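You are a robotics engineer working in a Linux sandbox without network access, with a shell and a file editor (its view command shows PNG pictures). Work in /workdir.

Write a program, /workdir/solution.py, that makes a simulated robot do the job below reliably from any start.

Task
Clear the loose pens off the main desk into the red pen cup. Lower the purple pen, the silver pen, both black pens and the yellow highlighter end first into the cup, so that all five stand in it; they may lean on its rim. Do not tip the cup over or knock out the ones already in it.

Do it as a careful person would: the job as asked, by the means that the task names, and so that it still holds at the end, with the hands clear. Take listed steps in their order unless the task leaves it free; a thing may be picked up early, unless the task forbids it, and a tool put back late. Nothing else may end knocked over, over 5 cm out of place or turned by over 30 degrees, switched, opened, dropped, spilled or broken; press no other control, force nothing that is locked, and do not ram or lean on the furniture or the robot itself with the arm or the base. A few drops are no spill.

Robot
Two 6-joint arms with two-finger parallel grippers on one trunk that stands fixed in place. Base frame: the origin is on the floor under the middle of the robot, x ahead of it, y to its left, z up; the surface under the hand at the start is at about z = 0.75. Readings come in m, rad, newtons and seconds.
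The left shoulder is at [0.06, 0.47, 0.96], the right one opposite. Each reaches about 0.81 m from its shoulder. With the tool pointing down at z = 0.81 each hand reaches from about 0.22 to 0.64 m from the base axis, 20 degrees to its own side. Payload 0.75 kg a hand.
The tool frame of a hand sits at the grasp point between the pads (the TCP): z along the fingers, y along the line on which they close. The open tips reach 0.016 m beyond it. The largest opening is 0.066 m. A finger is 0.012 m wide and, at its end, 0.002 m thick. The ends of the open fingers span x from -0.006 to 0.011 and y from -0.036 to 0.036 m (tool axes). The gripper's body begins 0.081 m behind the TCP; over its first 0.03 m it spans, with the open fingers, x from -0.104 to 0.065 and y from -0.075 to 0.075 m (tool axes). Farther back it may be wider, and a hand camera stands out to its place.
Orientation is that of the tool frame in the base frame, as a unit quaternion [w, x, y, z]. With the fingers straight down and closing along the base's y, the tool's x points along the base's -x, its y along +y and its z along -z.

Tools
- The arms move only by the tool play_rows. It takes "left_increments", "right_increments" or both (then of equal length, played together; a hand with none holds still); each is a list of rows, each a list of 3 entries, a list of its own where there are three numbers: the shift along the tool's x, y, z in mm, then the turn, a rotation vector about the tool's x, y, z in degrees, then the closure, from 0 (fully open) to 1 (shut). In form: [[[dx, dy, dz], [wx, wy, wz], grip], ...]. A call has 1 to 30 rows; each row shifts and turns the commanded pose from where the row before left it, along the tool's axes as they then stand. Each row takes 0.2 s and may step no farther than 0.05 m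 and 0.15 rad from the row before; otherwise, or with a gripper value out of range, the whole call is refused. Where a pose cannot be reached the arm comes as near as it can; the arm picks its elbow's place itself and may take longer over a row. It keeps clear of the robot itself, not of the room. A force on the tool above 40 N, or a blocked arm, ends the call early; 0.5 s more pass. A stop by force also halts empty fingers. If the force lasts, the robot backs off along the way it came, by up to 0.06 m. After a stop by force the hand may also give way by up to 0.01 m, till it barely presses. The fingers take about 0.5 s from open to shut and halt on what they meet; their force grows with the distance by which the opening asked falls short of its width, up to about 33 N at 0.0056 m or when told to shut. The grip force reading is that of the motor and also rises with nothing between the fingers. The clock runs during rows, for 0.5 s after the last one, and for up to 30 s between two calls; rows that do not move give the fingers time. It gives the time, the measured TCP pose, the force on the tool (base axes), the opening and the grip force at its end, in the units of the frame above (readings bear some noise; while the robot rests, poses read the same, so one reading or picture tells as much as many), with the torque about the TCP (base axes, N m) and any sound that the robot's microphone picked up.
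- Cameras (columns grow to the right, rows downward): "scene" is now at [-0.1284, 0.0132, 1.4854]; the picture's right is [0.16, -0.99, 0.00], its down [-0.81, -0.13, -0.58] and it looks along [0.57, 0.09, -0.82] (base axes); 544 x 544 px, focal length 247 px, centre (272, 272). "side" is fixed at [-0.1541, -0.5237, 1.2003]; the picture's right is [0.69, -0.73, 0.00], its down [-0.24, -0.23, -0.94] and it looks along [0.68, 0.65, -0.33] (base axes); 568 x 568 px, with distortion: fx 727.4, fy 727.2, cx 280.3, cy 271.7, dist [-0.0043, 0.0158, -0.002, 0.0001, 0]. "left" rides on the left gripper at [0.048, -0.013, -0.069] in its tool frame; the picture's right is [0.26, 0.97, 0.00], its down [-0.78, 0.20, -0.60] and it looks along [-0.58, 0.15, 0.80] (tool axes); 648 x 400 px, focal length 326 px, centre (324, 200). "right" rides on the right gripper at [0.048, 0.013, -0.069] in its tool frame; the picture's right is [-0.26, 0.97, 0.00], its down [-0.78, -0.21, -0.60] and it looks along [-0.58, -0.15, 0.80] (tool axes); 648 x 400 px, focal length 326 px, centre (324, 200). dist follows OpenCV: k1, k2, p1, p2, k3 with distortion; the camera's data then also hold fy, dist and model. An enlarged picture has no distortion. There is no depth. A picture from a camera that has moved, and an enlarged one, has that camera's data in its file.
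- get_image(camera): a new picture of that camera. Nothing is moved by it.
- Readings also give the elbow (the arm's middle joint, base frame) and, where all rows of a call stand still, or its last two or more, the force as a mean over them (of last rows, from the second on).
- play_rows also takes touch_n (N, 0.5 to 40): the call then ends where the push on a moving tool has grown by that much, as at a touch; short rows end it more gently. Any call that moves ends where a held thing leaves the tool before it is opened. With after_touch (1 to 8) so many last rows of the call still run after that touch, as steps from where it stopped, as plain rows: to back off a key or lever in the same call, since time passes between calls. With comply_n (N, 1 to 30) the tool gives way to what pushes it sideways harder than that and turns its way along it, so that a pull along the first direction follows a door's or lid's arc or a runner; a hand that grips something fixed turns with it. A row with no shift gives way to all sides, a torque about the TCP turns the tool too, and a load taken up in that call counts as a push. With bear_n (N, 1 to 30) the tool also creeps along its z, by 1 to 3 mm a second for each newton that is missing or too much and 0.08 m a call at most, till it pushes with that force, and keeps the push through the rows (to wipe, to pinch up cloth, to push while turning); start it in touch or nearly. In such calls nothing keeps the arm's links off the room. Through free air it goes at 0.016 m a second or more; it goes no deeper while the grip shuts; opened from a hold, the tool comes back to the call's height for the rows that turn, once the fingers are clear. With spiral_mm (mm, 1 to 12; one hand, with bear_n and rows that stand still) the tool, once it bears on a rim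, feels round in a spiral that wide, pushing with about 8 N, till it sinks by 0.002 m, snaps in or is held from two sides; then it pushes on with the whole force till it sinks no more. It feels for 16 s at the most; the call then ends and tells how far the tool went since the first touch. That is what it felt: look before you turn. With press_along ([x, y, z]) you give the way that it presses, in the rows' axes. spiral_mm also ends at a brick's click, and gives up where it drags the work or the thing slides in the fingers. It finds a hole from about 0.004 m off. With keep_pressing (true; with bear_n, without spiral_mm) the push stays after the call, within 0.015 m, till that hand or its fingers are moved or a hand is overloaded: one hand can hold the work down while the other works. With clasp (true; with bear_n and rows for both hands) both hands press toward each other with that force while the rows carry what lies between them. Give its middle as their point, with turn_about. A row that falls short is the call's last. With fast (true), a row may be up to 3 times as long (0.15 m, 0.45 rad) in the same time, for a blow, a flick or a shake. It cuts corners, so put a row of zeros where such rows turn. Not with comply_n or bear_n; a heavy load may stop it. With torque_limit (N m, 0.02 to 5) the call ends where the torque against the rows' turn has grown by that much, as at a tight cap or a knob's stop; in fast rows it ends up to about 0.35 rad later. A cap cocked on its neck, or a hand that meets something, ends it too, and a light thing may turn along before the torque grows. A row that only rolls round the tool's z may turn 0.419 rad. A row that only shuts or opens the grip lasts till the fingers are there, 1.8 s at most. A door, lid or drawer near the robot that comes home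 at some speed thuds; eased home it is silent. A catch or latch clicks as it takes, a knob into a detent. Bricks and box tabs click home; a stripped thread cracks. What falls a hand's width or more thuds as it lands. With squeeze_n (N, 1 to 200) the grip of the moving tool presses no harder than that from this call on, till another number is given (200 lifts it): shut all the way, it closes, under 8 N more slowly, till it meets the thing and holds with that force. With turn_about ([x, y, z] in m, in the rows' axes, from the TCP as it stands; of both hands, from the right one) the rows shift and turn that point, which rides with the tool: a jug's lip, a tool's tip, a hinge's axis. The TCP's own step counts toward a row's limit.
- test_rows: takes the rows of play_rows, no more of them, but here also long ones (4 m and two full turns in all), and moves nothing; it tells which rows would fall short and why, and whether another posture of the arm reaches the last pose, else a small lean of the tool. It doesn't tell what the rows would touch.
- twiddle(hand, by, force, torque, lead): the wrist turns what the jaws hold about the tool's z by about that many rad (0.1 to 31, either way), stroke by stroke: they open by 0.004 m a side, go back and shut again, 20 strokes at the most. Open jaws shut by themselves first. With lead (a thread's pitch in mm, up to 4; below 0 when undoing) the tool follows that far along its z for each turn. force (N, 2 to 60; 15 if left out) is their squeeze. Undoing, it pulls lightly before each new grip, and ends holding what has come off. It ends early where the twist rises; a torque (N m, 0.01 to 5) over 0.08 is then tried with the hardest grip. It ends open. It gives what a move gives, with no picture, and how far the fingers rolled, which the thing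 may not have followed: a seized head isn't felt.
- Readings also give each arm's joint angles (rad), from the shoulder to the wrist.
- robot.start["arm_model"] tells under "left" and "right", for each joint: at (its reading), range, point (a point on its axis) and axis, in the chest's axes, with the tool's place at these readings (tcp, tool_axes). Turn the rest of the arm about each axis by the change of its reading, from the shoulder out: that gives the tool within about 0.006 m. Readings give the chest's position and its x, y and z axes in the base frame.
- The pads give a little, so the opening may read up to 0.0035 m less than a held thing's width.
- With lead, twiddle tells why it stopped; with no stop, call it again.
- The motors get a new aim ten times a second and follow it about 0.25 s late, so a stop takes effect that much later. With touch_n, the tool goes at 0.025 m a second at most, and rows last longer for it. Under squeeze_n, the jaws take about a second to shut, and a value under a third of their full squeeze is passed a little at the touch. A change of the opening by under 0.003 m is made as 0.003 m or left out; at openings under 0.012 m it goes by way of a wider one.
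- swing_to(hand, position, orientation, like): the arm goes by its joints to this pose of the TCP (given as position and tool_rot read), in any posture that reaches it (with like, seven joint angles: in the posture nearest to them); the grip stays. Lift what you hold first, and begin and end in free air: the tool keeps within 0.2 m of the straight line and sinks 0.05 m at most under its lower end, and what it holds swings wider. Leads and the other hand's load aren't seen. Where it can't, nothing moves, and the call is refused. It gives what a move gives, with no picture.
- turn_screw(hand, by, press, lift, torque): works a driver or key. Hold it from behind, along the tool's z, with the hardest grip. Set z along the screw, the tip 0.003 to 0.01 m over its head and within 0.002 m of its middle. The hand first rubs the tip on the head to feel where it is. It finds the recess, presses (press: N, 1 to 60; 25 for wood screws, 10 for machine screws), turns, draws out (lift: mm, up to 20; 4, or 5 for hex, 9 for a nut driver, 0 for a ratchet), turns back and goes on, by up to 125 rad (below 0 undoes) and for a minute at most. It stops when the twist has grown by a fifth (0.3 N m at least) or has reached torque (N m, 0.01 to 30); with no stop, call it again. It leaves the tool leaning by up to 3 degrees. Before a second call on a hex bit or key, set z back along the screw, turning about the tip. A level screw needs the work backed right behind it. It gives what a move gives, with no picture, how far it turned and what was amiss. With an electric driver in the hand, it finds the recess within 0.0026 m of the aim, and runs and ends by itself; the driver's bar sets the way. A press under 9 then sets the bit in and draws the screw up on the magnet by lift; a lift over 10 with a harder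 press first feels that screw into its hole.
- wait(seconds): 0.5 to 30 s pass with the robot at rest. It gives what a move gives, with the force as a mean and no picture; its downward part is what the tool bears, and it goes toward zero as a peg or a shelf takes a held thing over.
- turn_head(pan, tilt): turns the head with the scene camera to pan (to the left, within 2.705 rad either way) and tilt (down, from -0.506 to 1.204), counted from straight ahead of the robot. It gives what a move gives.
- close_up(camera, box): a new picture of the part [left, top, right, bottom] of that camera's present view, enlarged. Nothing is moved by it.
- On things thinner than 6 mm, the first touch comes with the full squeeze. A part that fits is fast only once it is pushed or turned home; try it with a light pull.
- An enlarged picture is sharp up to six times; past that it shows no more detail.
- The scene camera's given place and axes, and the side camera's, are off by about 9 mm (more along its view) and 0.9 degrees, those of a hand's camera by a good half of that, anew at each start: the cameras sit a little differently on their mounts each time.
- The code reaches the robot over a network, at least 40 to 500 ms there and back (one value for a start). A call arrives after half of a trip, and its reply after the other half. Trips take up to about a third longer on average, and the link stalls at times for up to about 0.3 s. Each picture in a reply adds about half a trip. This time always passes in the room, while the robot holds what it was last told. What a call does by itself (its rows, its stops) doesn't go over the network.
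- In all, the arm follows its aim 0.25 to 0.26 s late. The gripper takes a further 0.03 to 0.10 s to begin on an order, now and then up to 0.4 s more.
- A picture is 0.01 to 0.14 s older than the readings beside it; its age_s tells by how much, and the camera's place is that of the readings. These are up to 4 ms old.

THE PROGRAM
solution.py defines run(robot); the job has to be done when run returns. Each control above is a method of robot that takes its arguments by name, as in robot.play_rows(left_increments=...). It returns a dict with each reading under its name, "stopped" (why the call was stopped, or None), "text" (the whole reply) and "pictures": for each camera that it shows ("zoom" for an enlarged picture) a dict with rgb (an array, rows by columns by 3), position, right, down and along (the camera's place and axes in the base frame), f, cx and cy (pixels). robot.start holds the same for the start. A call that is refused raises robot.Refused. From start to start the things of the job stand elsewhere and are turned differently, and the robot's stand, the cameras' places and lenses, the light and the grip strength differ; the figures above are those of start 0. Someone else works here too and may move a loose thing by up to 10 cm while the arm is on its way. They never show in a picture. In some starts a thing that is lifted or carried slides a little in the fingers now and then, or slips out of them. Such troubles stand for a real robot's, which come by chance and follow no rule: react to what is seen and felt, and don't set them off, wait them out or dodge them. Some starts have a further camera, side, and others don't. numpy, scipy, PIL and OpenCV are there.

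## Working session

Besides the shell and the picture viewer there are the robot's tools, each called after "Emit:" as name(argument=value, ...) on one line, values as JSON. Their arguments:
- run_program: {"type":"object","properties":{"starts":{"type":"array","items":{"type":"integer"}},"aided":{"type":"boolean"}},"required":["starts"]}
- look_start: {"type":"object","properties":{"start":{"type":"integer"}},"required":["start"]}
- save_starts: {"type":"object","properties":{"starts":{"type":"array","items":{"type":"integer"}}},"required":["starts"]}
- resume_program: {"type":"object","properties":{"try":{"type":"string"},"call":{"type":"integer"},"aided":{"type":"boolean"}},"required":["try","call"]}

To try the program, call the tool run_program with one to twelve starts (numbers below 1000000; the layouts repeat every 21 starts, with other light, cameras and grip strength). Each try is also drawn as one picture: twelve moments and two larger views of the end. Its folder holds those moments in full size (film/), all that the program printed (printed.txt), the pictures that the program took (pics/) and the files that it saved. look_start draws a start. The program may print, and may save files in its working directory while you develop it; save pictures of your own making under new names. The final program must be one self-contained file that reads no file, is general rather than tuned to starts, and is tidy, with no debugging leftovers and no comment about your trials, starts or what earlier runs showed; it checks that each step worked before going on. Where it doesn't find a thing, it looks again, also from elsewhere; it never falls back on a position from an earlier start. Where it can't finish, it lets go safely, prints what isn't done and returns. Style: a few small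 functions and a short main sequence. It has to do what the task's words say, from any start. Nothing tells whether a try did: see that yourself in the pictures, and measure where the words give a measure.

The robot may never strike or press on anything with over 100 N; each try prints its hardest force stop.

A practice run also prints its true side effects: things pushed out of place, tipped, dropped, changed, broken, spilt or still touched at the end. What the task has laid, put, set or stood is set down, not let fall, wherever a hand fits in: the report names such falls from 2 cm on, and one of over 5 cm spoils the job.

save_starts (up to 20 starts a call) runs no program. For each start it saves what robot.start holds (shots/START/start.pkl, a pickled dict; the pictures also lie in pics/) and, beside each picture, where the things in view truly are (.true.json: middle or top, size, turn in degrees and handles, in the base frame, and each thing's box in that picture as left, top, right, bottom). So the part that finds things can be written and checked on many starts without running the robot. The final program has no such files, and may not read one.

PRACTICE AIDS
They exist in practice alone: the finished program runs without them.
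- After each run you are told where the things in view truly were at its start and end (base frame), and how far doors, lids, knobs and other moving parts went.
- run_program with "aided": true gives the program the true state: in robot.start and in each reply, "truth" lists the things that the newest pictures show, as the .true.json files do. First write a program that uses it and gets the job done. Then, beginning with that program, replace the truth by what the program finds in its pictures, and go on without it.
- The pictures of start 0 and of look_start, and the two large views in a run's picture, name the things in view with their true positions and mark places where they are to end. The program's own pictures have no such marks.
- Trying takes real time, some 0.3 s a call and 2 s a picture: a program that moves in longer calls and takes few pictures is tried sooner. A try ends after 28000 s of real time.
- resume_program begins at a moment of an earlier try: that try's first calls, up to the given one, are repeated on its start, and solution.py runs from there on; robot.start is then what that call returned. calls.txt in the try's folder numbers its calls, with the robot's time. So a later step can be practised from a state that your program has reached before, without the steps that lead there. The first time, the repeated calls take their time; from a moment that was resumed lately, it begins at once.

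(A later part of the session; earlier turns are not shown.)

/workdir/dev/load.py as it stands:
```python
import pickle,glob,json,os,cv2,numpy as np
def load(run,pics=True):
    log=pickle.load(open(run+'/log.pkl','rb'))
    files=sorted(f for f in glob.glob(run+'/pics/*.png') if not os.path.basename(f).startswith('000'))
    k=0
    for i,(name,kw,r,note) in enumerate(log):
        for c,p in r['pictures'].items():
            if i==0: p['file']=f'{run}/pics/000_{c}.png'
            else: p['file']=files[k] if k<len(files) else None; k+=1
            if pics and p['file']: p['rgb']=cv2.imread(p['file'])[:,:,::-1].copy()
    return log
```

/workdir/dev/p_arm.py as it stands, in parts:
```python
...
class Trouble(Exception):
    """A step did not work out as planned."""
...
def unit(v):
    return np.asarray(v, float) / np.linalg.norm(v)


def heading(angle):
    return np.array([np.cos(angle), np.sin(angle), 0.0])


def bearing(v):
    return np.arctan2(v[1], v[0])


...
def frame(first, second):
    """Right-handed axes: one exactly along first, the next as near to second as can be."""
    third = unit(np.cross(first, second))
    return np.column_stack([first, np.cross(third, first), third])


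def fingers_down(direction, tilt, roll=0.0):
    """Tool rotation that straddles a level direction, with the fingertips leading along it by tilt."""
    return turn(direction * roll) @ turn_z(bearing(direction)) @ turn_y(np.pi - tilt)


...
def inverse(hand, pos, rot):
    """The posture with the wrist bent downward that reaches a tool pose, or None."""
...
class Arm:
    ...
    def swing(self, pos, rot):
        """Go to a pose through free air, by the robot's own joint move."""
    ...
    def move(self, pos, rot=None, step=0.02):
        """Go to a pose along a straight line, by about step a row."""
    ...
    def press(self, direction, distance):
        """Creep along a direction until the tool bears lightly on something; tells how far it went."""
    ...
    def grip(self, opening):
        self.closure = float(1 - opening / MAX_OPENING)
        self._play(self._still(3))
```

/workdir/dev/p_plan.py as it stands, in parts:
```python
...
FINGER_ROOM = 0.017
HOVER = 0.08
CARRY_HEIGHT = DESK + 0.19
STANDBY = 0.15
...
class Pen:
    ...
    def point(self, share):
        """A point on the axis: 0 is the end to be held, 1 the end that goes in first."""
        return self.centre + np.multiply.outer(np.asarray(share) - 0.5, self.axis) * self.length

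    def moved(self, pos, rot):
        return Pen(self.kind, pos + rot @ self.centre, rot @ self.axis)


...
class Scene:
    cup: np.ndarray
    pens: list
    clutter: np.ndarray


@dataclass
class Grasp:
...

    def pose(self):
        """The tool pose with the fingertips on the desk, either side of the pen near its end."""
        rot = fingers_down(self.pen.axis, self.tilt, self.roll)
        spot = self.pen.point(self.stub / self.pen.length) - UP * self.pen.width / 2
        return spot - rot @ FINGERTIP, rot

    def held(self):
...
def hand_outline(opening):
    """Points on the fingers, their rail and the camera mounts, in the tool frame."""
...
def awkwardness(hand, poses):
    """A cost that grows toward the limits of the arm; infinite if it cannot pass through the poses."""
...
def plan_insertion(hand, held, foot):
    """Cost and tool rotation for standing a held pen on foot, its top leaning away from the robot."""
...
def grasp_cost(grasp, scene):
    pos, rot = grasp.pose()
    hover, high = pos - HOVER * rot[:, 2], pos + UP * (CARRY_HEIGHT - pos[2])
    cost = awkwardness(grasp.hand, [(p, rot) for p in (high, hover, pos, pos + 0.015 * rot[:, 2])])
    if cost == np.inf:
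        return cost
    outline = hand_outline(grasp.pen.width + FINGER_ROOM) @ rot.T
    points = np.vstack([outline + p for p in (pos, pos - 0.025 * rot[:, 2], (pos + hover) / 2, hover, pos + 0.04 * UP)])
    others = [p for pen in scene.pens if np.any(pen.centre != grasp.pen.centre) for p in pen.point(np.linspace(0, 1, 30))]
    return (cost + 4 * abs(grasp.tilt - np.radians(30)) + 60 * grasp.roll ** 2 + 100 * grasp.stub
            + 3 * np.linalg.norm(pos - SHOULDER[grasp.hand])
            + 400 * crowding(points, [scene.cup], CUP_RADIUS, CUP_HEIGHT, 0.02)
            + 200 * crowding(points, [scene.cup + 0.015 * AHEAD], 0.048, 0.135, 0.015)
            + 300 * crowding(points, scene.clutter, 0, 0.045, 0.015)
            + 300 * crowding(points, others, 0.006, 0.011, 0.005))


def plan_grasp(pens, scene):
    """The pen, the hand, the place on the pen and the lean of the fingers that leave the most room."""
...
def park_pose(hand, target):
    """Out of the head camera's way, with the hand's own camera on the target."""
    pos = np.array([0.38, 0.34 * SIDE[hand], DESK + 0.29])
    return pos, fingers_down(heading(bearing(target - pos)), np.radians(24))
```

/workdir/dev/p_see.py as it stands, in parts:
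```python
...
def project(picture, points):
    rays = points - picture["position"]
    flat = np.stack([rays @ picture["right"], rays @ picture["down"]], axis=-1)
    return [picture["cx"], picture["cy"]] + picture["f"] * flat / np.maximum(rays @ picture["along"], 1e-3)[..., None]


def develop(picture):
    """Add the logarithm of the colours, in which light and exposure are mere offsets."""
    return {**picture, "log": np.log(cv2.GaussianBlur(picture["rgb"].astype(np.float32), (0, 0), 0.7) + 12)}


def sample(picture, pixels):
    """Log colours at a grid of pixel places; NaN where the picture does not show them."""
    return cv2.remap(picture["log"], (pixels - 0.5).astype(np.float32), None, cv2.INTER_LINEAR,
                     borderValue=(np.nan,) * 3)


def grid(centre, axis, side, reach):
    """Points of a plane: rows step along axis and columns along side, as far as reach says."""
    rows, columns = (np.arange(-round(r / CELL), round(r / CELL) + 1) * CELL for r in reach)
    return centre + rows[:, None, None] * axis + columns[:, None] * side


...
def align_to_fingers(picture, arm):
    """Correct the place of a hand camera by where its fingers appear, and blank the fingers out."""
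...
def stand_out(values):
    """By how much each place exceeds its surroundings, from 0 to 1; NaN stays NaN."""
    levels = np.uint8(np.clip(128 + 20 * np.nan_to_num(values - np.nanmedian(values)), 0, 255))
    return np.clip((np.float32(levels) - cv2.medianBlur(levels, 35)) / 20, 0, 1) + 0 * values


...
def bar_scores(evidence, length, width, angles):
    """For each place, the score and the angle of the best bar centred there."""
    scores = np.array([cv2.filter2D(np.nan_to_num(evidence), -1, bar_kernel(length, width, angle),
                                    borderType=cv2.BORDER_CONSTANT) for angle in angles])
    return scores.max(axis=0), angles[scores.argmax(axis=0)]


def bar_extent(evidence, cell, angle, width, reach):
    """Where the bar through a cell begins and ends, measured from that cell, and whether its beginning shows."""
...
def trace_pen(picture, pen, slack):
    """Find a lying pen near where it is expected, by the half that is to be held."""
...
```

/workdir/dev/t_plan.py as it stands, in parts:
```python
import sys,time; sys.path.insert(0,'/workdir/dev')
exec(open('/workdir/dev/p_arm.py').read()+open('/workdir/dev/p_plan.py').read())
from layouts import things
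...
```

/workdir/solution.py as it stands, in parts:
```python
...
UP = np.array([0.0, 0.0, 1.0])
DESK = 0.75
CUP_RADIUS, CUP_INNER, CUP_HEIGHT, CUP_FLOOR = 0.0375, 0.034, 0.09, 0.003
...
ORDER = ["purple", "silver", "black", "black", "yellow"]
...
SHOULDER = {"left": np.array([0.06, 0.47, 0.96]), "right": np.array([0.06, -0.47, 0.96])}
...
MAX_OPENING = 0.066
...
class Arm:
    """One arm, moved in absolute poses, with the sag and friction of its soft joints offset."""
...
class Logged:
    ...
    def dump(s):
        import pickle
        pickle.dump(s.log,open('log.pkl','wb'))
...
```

View /workdir/v/a.png

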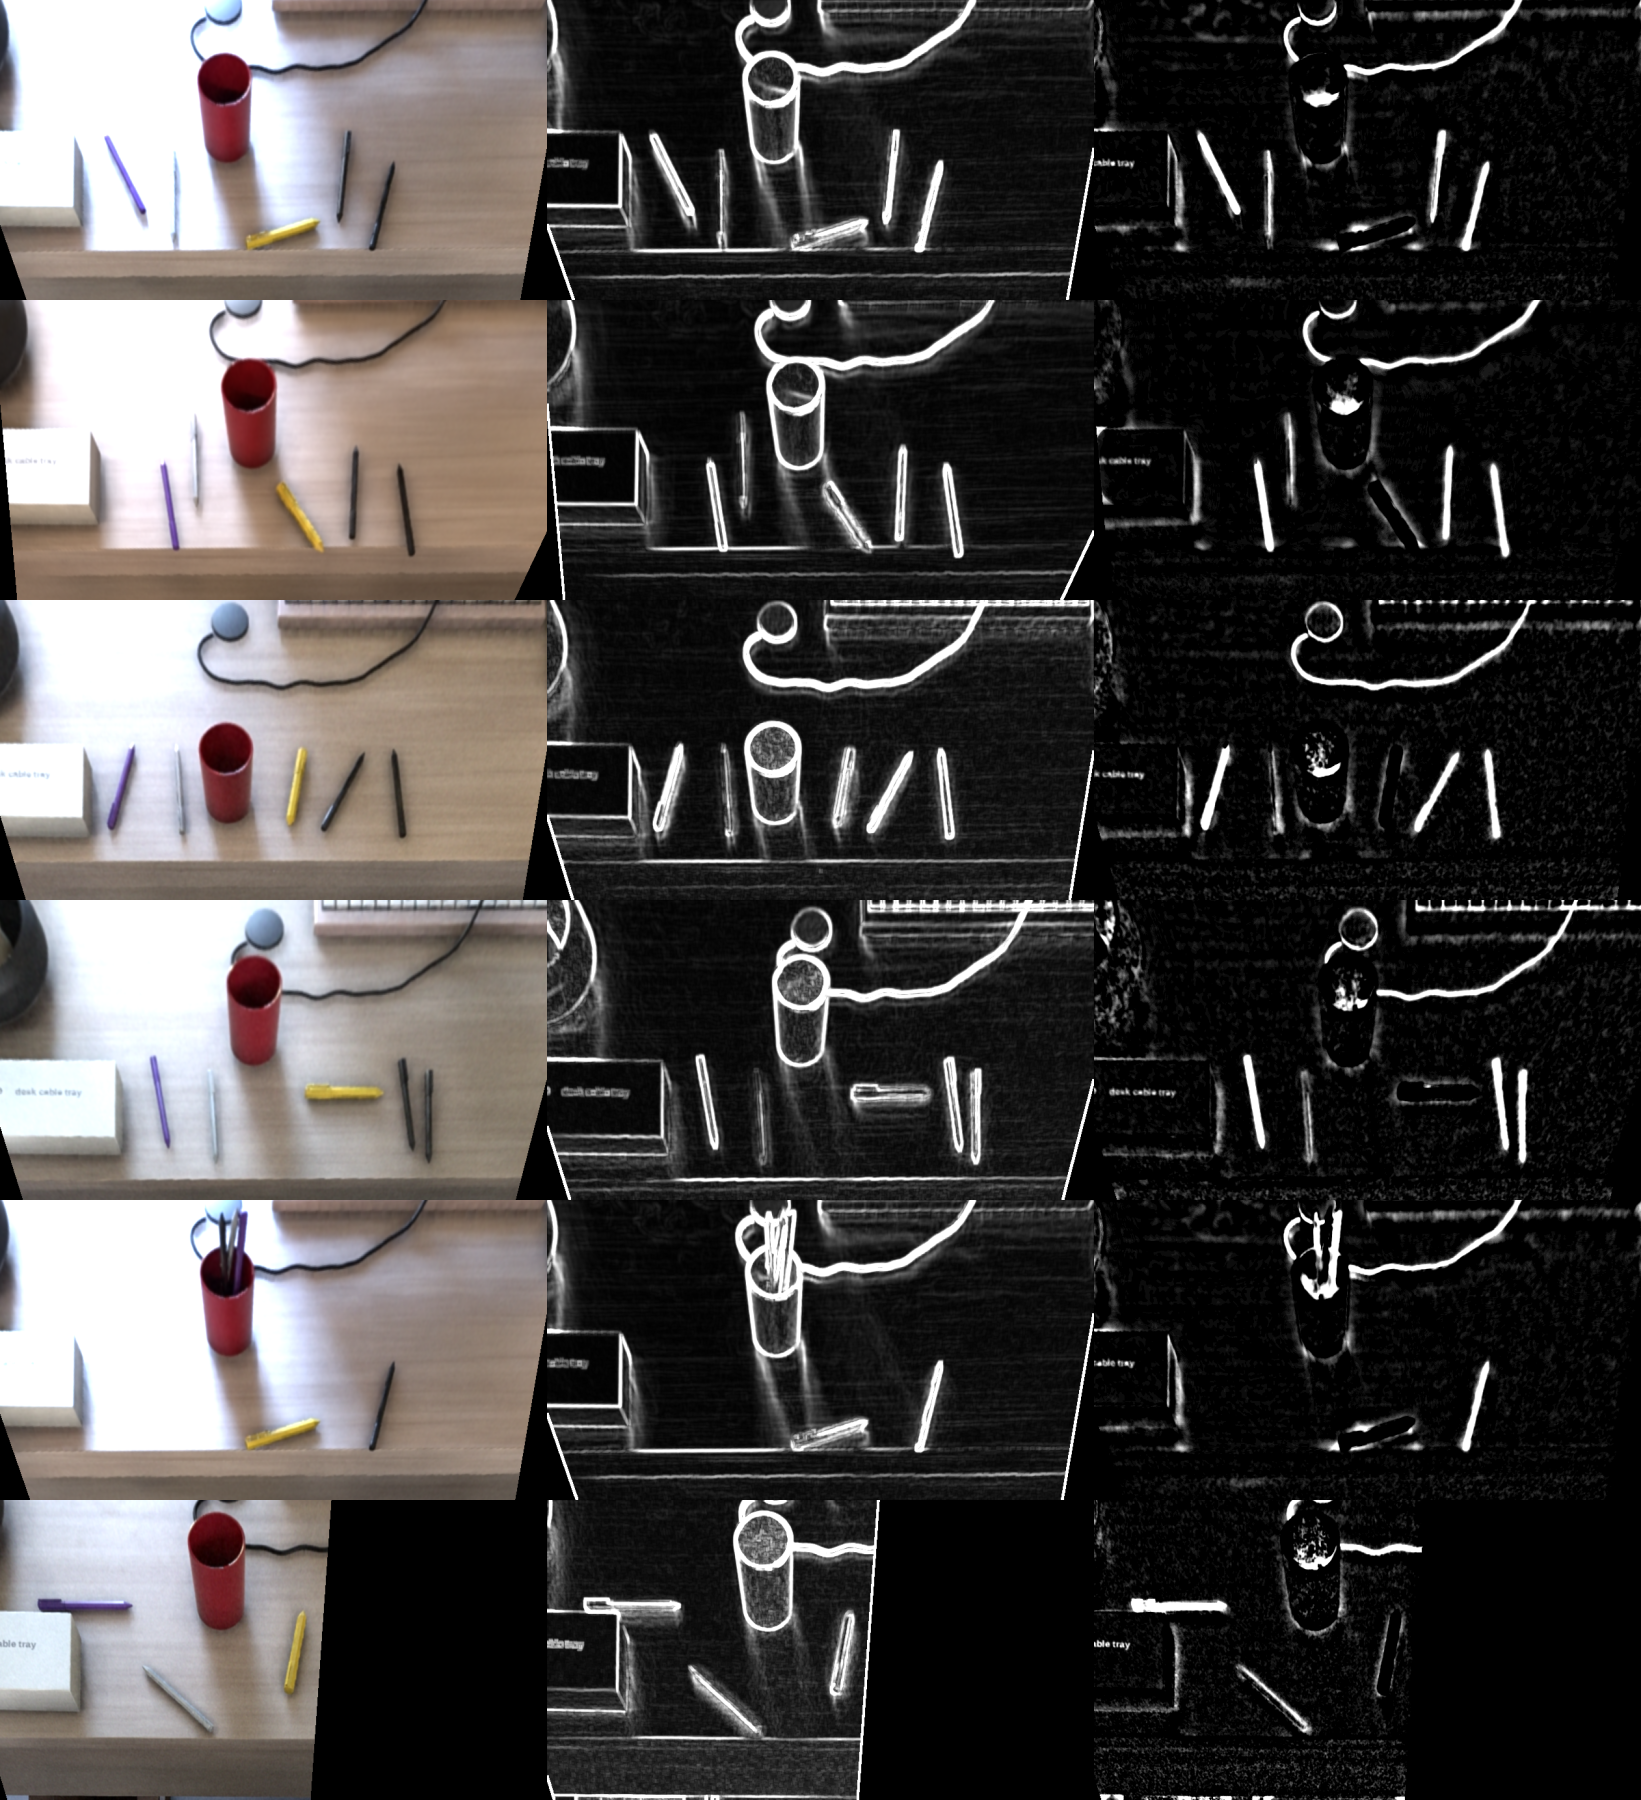

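```bash
cd /workdir; python3 - <<'E'
s=open('dev/p_see.py').read()
s+='''def locate_cup(picture, guess, on_desk):
    """The middle of the cup's base, fitted to its red outline."""
    red, green, blue = np.moveaxis(np.nan_to_num(picture["log"]), 2, 0)
    mask = cv2.morphologyEx(np.uint8(red - np.maximum(green, blue) > 0.5), cv2.MORPH_OPEN, np.ones((2, 2)))
    blobs, count = ndimage.label(cv2.dilate(mask, np.ones((7, 7))))
    sizes = np.bincount(blobs[mask > 0], minlength=count + 1)
    if sizes.max() < 300:
        raise Trouble("the cup is not in sight")
    pixels = np.argwhere((blobs == sizes.argmax()) & (mask > 0))[:, ::-1]
    ring = np.array([heading(angle) for angle in np.linspace(0, 2 * np.pi, 48, endpoint=False)])
    rims = np.vstack([ring * CUP_RADIUS, ring * CUP_RADIUS + UP * CUP_HEIGHT])
    extent = (pixels @ ring[:, :2].T).max(axis=0) + np.abs(ring[:, :2]).max(axis=1) / 2

    def misfit(cup):
        outline = (project(picture, cup + rims) @ ring[:, :2].T).max(axis=0)
        return np.append(outline - extent, 1e4 * on_desk * (cup[2] - DESK))

    fit = optimize.least_squares(misfit, optimize.least_squares(misfit, guess).x, loss="soft_l1", f_scale=0.5, x_scale=0.01)
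    if np.median(np.abs(fit.fun)) > 0.03 * np.sqrt(len(pixels)):
        raise Trouble("the red outline is not that of the upright cup")
    return fit.x


def cup_shadow(picture, cup, pixels):
    """Which of the pixel places the cup and the pens that stand in it may cover."""
    ring = np.array([heading(angle) for angle in np.linspace(0, 2 * np.pi, 24)])
    body = np.vstack([ring * 0.041, ring * 0.041 + UP * CUP_HEIGHT, ring * 0.05 + UP * 0.145]) + cup
    mask = np.zeros(picture["log"].shape[:2], np.uint8)
    cv2.fillConvexPoly(mask, cv2.convexHull(np.int32(project(picture, body))), 1)
    return cv2.remap(mask, np.float32(pixels), None, cv2.INTER_NEAREST) > 0


def trace_held(picture, before, pen):
    """Find the hanging pen as a bar that an earlier picture lacks. Gives its tip and a second point on it."""
    side = unit(np.cross(pen.centre - picture["position"], pen.axis))
    points = grid(pen.point(0.7), -pen.axis, side, (0.125, 0.08))
    pixels = project(picture, points)
    now = sample(picture, pixels)
    change = now - sample(before, pixels)
    change = np.abs(change - np.nanmedian(change, axis=(0, 1))).max(axis=2)
    scale = 8 if pen.kind == "silver" else 3
    contrast = np.max([stand_out(sign * scale * now[..., k]) for sign in (1, -1) for k in (0, 2)], axis=0)
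    evidence = np.minimum(contrast, scale * change)
    scores, angles = bar_scores(evidence, 0.55 * pen.length, pen.width, np.arange(-0.6, 0.61, 0.02))
    away = np.linalg.norm(points - pen.point(0.7), axis=2) / 0.06
    cell = np.unravel_index(np.argmax(scores * (1 - 0.3 * away ** 2).clip(0)), scores.shape)
    if scores[cell] < 0.25:
        raise Trouble("the held pen is not in sight")
    upward = -pen.axis * np.cos(angles[cell]) + side * np.sin(angles[cell])
    tip = points[cell] + upward * bar_extent(evidence, cell, angles[cell], pen.width, 0.1)[0]
    return tip, tip + upward * 0.1


def triangulate(pictures, traces, pen):
    """The pen that lies on the traced line in both pictures and ends where the first one shows its tip."""
    normals = [unit(np.cross(tip - picture["position"], top - tip)) for picture, (tip, top) in zip(pictures, traces)]
    axis = unit(np.cross(*normals))
    axis *= np.sign(axis @ pen.axis)
    ray = traces[0][0] - pictures[0]["position"]
    tip = traces[0][0] + ray * ((traces[1][0] - traces[0][0]) @ normals[1]) / (ray @ normals[1])
    return Pen(pen.kind, tip - axis * pen.length / 2, axis)


'''
open('dev/p_see.py','w').write(s)
s=open('dev/p_plan.py').read()
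s=s.replace("HOVER = 0.08\n","HOVER = 0.12\n")
s=s.replace('''    def pose(self):
        """The tool pose with the fingertips on the desk, either side of the pen near its end."""
        rot = fingers_down(self.pen.axis, self.tilt, self.roll)
        spot = self.pen.point(self.stub / self.pen.length) - UP * self.pen.width / 2
        return spot - rot @ FINGERTIP, rot
''','''    def pose(self, back=0.0):
        """The tool pose with the fingertips on the desk astride the pen, or back from there with its end in view."""
        rot = fingers_down(self.pen.axis, self.tilt, self.roll)
        spot = self.pen.point(self.stub / self.pen.length) - UP * self.pen.width / 2
        return spot - rot @ (FINGERTIP + [-self.stub * (back / HOVER) ** 2, 0, back]), rot

    def overhead(self, back=0.0):
        pos, rot = self.pose(back)
        return pos + UP * (CARRY_HEIGHT - pos[2]), rot
''')
a=s.index("    pos, rot = grasp.pose()\n    hover"); b=s.index("    others = [")
s=s[:a]+'''    pos, rot = grasp.pose()
    poses = [grasp.overhead(HOVER), grasp.pose(HOVER), grasp.pose(0.05), grasp.pose(-0.015), grasp.overhead()]
    cost = awkwardness(grasp.hand, poses)
    if cost == np.inf:
        return cost
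    outline = hand_outline(grasp.pen.width + FINGER_ROOM) @ rot.T
    points = np.vstack([outline + grasp.pose(back)[0] for back in (0, 0.02, 0.045, 0.08)]
                       + [outline + pos + 0.04 * UP, hand_outline(0.055) @ rot.T + grasp.pose(HOVER)[0]])
'''+s[b:]
s=s.replace('''    clutter: np.ndarray
''','''    clutter: np.ndarray
    pictures: dict = None
''')
open('dev/p_plan.py','w').write(s)
E
cat > dev/p_job.py <<'E'
# ---------------------------------------------------------------- the job

WORK_AREA = np.array([0.52, -0.03, DESK])
OVERVIEW_BOX = [156, 152, 400, 396]
FOOT = np.array([-0.012, 0.0, CUP_FLOOR])


def look(robot, camera):
    if camera == "scene":
        return develop(robot.close_up(camera="scene", box=OVERVIEW_BOX)["pictures"]["zoom"])
    return develop(robot.get_image(camera=camera)["pictures"][camera])


def park(arm, target):
    """Take the open hand out of the way, where its camera watches the target."""
    pos, rot = park_pose(arm.hand, target)
    if arm.closure:
        arm.grip(MAX_OPENING)
    if np.linalg.norm(arm.pos - pos) > 0.03 or (arm.rot.T @ rot).trace() < 2.99:
        arm.swing(pos, rot)


def sight_lying(robot, arm, grasp, slack):
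    """The grasp, corrected by what the hand's camera shows."""
    score, pen, end_shows = trace_pen(align_to_fingers(look(robot, arm.hand), arm), grasp.pen, slack)
    if not end_shows:
        pen.centre = pen.centre + pen.axis * ((grasp.pen.centre - pen.centre) @ pen.axis)
    if score < 0.2 or np.linalg.norm(pen.point(0) - grasp.pen.point(0)) > 1.3 * slack:
        raise Trouble("the pen is not where it was")
    return replace(grasp, pen=pen)


def pick(robot, arm, grasp):
    """Close in on the pen by sight, feel for the desk, grip and lift. Gives the grasp as it was made."""
    arm.grip(grasp.pen.width + FINGER_ROOM)
    arm.swing(*grasp.overhead(HOVER))
    for back, slack in ((HOVER, 0.035), (0.05, 0.016)):
        arm.move(*grasp.pose(back))
        grasp = sight_lying(robot, arm, grasp, slack)
    for _ in range(3):
        arm.move(*grasp.pose(0.024), step=0.01)
        arm.press(arm.rot[:, 2], 0.045)
        rise = (arm.pos - grasp.pose()[0]) @ arm.rot[:, 2]
        grasp = replace(grasp, pen=replace(grasp.pen, centre=grasp.pen.centre + rise * arm.rot[:, 2]))
        grasp = sight_lying(robot, arm, grasp, 0.014)
        miss = np.abs((grasp.pose()[0] - arm.pos) @ arm.rot)
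        if miss[0] < 0.007 and miss[1] < 0.0045:
            break
        arm.move(*grasp.pose(0.04), step=0.01)
    else:
        raise Trouble("the fingers did not come down astride the pen")
    arm.grip(0)
    if abs(arm.gap - grasp.pen.width) > 0.0045:
        raise Trouble("the fingers did not close on the pen")
    arm.move(arm.pos + UP * (CARRY_HEIGHT - arm.pos[2]))
    return grasp


def sight_held(robot, arm, held, scene):
    """The held pen in the tool frame and the cup, as the head and the idle hand see them together."""
    cameras = ["scene", *(hand for hand in SIDE if hand != arm.hand)]
    head, witness = pictures = [look(robot, camera) for camera in cameras]
    cup = locate_cup(head, scene.cup, on_desk=True)
    witness["position"] = witness["position"] + cup - locate_cup(witness, cup, on_desk=False)
    expected = held.moved(arm.pos, arm.rot)
    traces = [trace_held(picture, scene.pictures[camera], expected) for picture, camera in zip(pictures, cameras)]
    pen = triangulate(pictures, traces, expected)
    if np.linalg.norm(pen.point(1) - expected.point(1)) > 0.07:
        raise Trouble("the held pen is not where it should be")
    return pen.moved(-arm.rot.T @ arm.pos, arm.rot.T), cup


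def standby_pose(hand, held, cup):
    cost, rot = plan_insertion(hand, held, cup + FOOT)
    if cost == np.inf:
        raise Trouble("the cup is out of reach")
    return cup + FOOT + UP * STANDBY - rot @ held.point(1), rot


def insert(robot, arm, held, scene):
    """Bring the pen over the cup by sight, lower it until it stands, and let go."""
    cup = scene.cup
    pos, rot = standby_pose(arm.hand, held, cup)
    arm.swing(pos + 0.01 * UP - 0.08 * heading(bearing(pos - SHOULDER[arm.hand])), rot)
    for _ in range(5):
        arm.move(*standby_pose(arm.hand, held, cup))
        held, cup = sight_held(robot, arm, held, scene)
        if np.linalg.norm((arm.pos + arm.rot @ held.point(1) - cup - FOOT)[:2]) < 0.005:
            break
    else:
        raise Trouble("the pen did not come over the cup")
    start = arm.pos + arm.rot @ held.point(1)
    arm.move(arm.pos + UP * (DESK + CUP_HEIGHT + 0.01 - start[2]), step=0.012)
    for _ in range(2):
        arm.press(-UP, 0.06)
    look(robot, "scene")
    height = (arm.pos + arm.rot @ held.point(1))[2] - DESK - CUP_FLOOR
    arm.grip(0.034)
    arm.move(arm.pos - 0.06 * arm.rot[:, 2], step=0.01)
    arm.move(arm.pos + UP * (CARRY_HEIGHT + 0.03 - arm.pos[2]))
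    return height


def withdraw(arm):
    if arm.pos[2] < CARRY_HEIGHT - 0.02:
        arm.grip(0.028)
        arm.move(arm.pos + UP * (CARRY_HEIGHT - arm.pos[2]))


E
cat > dev/d_truth.py <<'E'
def _true_scene(robot):
    T=robot.truth
    loose=[t for t in T if t['name'] in('pen','highlighter') and 0.74<t['centre'][2]<0.77]
    if not hasattr(robot,'kinds'):
        robot.kinds=list(ORDER)
    ps=sorted([t for t in loose if t['name']=='pen'],key=lambda t:-t['centre'][1])
    ks=[k for k in robot.kinds if k!='yellow'][-len(ps):] if ps else []
    pens=[Pen(k,np.array(t['centre']),heading(np.radians(t['yaw']))) for k,t in zip(ks,ps)]
    pens+=[Pen('yellow',np.array(t['centre']),heading(np.radians(t['yaw']))) for t in loose if t['name']=='highlighter']
    cl=[]
    for t in T:
        if 'box' in t['name']:
            a=heading(np.radians(t['yaw'])); b=np.cross(UP,a)
            cl=[np.array(t['centre'])+a*u+b*v for u in np.linspace(-.1475,.1475,30) for v in np.linspace(-.055,.055,12)]
    return pens,np.array(cl)
def survey(robot,arms):
    head=look(robot,'scene'); pens,cl=_true_scene(robot)
    cup=locate_cup(head,WORK_AREA,True)
    tc=[t['centre'] for t in robot.truth if t['name']=='pen cup'][0]; off=(cup-tc)*[1,1,0]
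    for p in pens: p.centre=p.centre+off
    for a in arms.values(): park(a,cup)
    return Scene(cup,pens,cl+off if len(cl) else cl,{'scene':head,**({h:look(robot,h) for h in SIDE} if pens else {})})
def run(robot):
    arms={h:Arm(robot,h) for h in SIDE}
    robot.turn_head(pan=0,tilt=0.85)
    cup=WORK_AREA
    for attempt in range(8):
        for a in arms.values(): park(a,cup)
        scene=survey(robot,arms); cup=scene.cup
        if not scene.pens: break
        kind=min((p.kind for p in scene.pens),key=ORDER.index)
        try:
            grasp=plan_grasp([p for p in scene.pens if p.kind==kind],scene); arm=arms[grasp.hand]
            grasp=pick(robot,arm,grasp)
            insert(robot,arm,grasp.held(),scene)
        except Trouble as e:
            dbg('TROUBLE',e)
            if arm.closure==1 and arm.gap>0.004 and arm.pos[2]>0.85:
                arm.swing(*grasp.overhead()); arm.move(*grasp.pose(0.02)); arm.press(-UP,0.04)
            withdraw(arm)
E
cat > dev/logger.py <<'E'
import sys as _sys, pickle as _pickle, traceback as _tb
np.set_printoptions(precision=3,suppress=True,linewidth=220)
_DBG=open('dbg.txt','w')
def dbg(*a): print(*a,file=_DBG,flush=True)
class Logged:
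    def __init__(s,robot):
        s._r=robot; s.start=robot.start; s.Refused=robot.Refused; s.log=[]; s.truth=[]; s.npic=0; s.events=[]
        s._add('start',{},robot.start,'')
    def _add(s,name,kw,r,tag):
        q={k:v for k,v in r.items() if k not in('pictures','text')}
        if 'sound' in r.get('text','').lower() or 'thud' in r.get('text','').lower(): dbg('   sound:',[l for l in r['text'].split('\n') if 'sound' in l.lower() or 'thud' in l.lower()])
        q['pictures']={c:{k:v for k,v in p.items() if k!='rgb'} for c,p in r.get('pictures',{}).items()}
        s.log.append((name,kw,q,{'tag':tag}))
    def __getattr__(s,name):
        if name.startswith('_') or name=='kinds': raise AttributeError(name)
        f=getattr(s._r,name)
        def g(**kw):
            r=f(**kw); fr=_sys._getframe(1)
            while fr.f_code.co_name in('look','w','<listcomp>','<dictcomp>','<genexpr>','_play'): fr=fr.f_back
            s._add(name,kw,r,fr.f_code.co_name)
            if r.get('pictures'):
                s.npic+=1
                if 'truth' in r: s.truth=r['truth']
            return r
        return g
def _slim(x):
    if isinstance(x,Arm): return dict(hand=x.hand,pos=x.pos,rot=x.rot,gap=x.gap,joints=x.joints)
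    if isinstance(x,Pen): return dict(kind=x.kind,centre=x.centre,axis=x.axis)
    if isinstance(x,Grasp): return dict(hand=x.hand,pen=_slim(x.pen),stub=x.stub,tilt=x.tilt,roll=x.roll)
    if isinstance(x,Scene): return dict(cup=x.cup,pens=_slim(x.pens))
    if isinstance(x,(list,tuple)): return [_slim(v) for v in x]
    if isinstance(x,(float,int,str,bool,np.generic)) or (isinstance(x,np.ndarray) and x.size<50): return x
    return None
_R=[None]
def _watch(name):
    if name not in globals(): return
    f=globals()[name]
    def w(*a,**k):
        R=_R[0]; args=_slim(a); n0=len(R.log)
        try: r=f(*a,**k)
        except Trouble as e:
            R.events.append((name,n0,len(R.log),args,str(e),None)); dbg(f'  !{name} call {len(R.log)-1} pic {R.npic-1}: {str(e)[:110]}'); raise
        R.events.append((name,n0,len(R.log),args,None,_slim(r))); _show(name,R,a,r); return r
    globals()[name]=w
def _tp(R): return [t for t in R.truth if t['name'] in('pen','highlighter')]
def _tc(R): return next((t for t in R.truth if t['name']=='pen cup'),None)
def _show(name,R,a,r):
    if name=='plan_grasp': dbg(f'PLAN {r.pen.kind} {r.hand} stub {r.stub*1e3:.0f} tilt {np.degrees(r.tilt):.0f} roll {np.degrees(r.roll):.0f} at {r.pen.point(0)} az {np.degrees(bearing(r.pen.axis)):.0f} cost {grasp_cost(r,a[1]):.1f}')
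    if name=='trace_pen': dbg(f'   pic {R.npic-1} trace {r[0]:.2f} end {r[2]} d {((r[1].point(0)-a[1].point(0))@frame(a[1].axis,np.cross(UP,a[1].axis))*1e3).round()[:2]} yaw {np.degrees(np.cross(a[1].axis,r[1].axis)[2]):.0f} z {r[1].centre[2]:.4f}')
    if name=='pick': dbg(f'   picked gap {a[1].gap}')
    if name=='sight_held':
        p=r[0].moved(a[1].pos,a[1].rot); e=a[2].moved(a[1].pos,a[1].rot); c=_tc(R); s=''
        if c and _tp(R):
            t=max(_tp(R),key=lambda t:t['centre'][2]); s=f'err {((p.centre-r[1]-(np.array(t["centre"])-[*c["centre"][:2],DESK]))*1e3).round()} true foot {t["foot_top_z"][0]}'
        dbg(f'   pic {R.npic-1} held d {((p.point(1)-e.point(1))*1e3).round()} tip {((p.point(1)-r[1])*1e3).round()} axis {p.axis.round(2)} {s}')
    if name=='insert':
        c=_tc(R); dbg('   released',r,[(((np.array(t['centre'])-c['centre'])[:2]*1e3).round().tolist(),t['foot_top_z']) for t in _tp(R) if t['centre'][2]>0.775] if c else '')
    if name=='survey':
        c=_tc(R); dbg(f'SURVEY t {[l[2]["t"] for l in R.log if "t" in l[2]][-1]} cup {r.cup}',[(p.kind,p.centre[:2].round(3).tolist()) for p in r.pens])
        if c: dbg('   true cup',c['centre'],c['yaw'],c['tilt'],[(((np.array(t['centre'])-c['centre'])[:2]*1e3).round().tolist(),t['foot_top_z']) for t in _tp(R) if t['centre'][2]>0.775])
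for _n in('plan_grasp','trace_pen','sight_lying','pick','sight_held','insert','survey','put_back','lower','search'): _watch(_n)
_run=run
def run(robot):
    r=_R[0]=Logged(robot)
    try: _run(r)
    except Exception: dbg(_tb.format_exc()); raise
    finally:
        _pickle.dump(r.log,open('log.pkl','wb')); _pickle.dump(r.events,open('events.pkl','wb'))
E
python3 - <<'E'
import sys; sys.path.insert(0,'/workdir/dev')
exec(''.join(open(f'/workdir/dev/{f}.py').read() for f in('p_arm','p_plan','p_see')))
from load import load
log=load('/workdir/runs/008_start19')
for n,kw,r,nt in log:
    if n=='get_image':
        p=r['pictures']['scene']; print({k:v for k,v in p.items() if k!='rgb'})
        print(project(p,np.array([[0.3,0.39,0.755],[0.3,-0.45,0.755],[0.75,0.39,0.755],[0.75,-0.45,.755],[0.65,0,1.06]])))
for run in('006_start0','006_start1','006_start3','006_start5','007_start0','007_start3','008_start19'):
    log=load('/workdir/runs/'+run)
    for n,kw,r,nt in [l for l in log if l[0]=='close_up'][:2]:
        try: c=locate_cup(develop(r['pictures']['zoom']),np.array([.5,0,.75]),True); print(run,(c-[t['centre'] for t in r['truth'] if t['name']=='pen cup'][0]).round(4))
        except Exception as e: print(run,e)
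for h in SIDE: print(inverse(h,*park_pose(h,np.array([.5,0,.75]))))
E
```

```text
{'position': array([-0.1205, -0.    ,  1.4942]), 'right': array([-3.e-04, -1.e+00,  0.e+00]), 'down': array([-7.520e-01,  2.000e-04, -6.592e-01]), 'along': array([ 6.592e-01, -2.000e-04, -7.520e-01]), 'f': 217.6, 'cx': 272.0, 'cy': 272.0, 'age_s': 0.041, 'file': '/workdir/runs/008_start19/pics/004_scene.png'}
[[170.08876146 316.70697084]
 [389.49521673 316.65407888]
 [196.82447745 239.78142165]
 [358.61975617 239.75385569]
 [271.93972158 195.54267342]]
006_start0 the red outline is not that of the upright cup
006_start0 the red outline is not that of the upright cup
006_start1 [ 0.0037 -0.012  -0.045 ]
006_start1 [ 0.0044 -0.0114 -0.045 ]
006_start3 the red outline is not that of the upright cup
006_start3 the red outline is not that of the upright cup
006_start5 [ 0.0063  0.0015 -0.045 ]
006_start5 [ 0.0067  0.0021 -0.045 ]
007_start0 the red outline is not that of the upright cup
007_start0 [-0.0012  0.0156 -0.0451]
007_start3 the red outline is not that of the upright cup
007_start3 [-0.0182  0.0038 -0.0451]
008_start19 [ 0.0262  0.0096 -0.045 ]
008_start19 [ 0.0255  0.0089 -0.045 ]
[ 0.18031164 -0.19426295  1.91044917  0.38365126  1.23218062 -1.14464578]
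[ 0.18031164 -0.19426295  1.91044917  0.38365126  1.23218062 -1.14464578]
```

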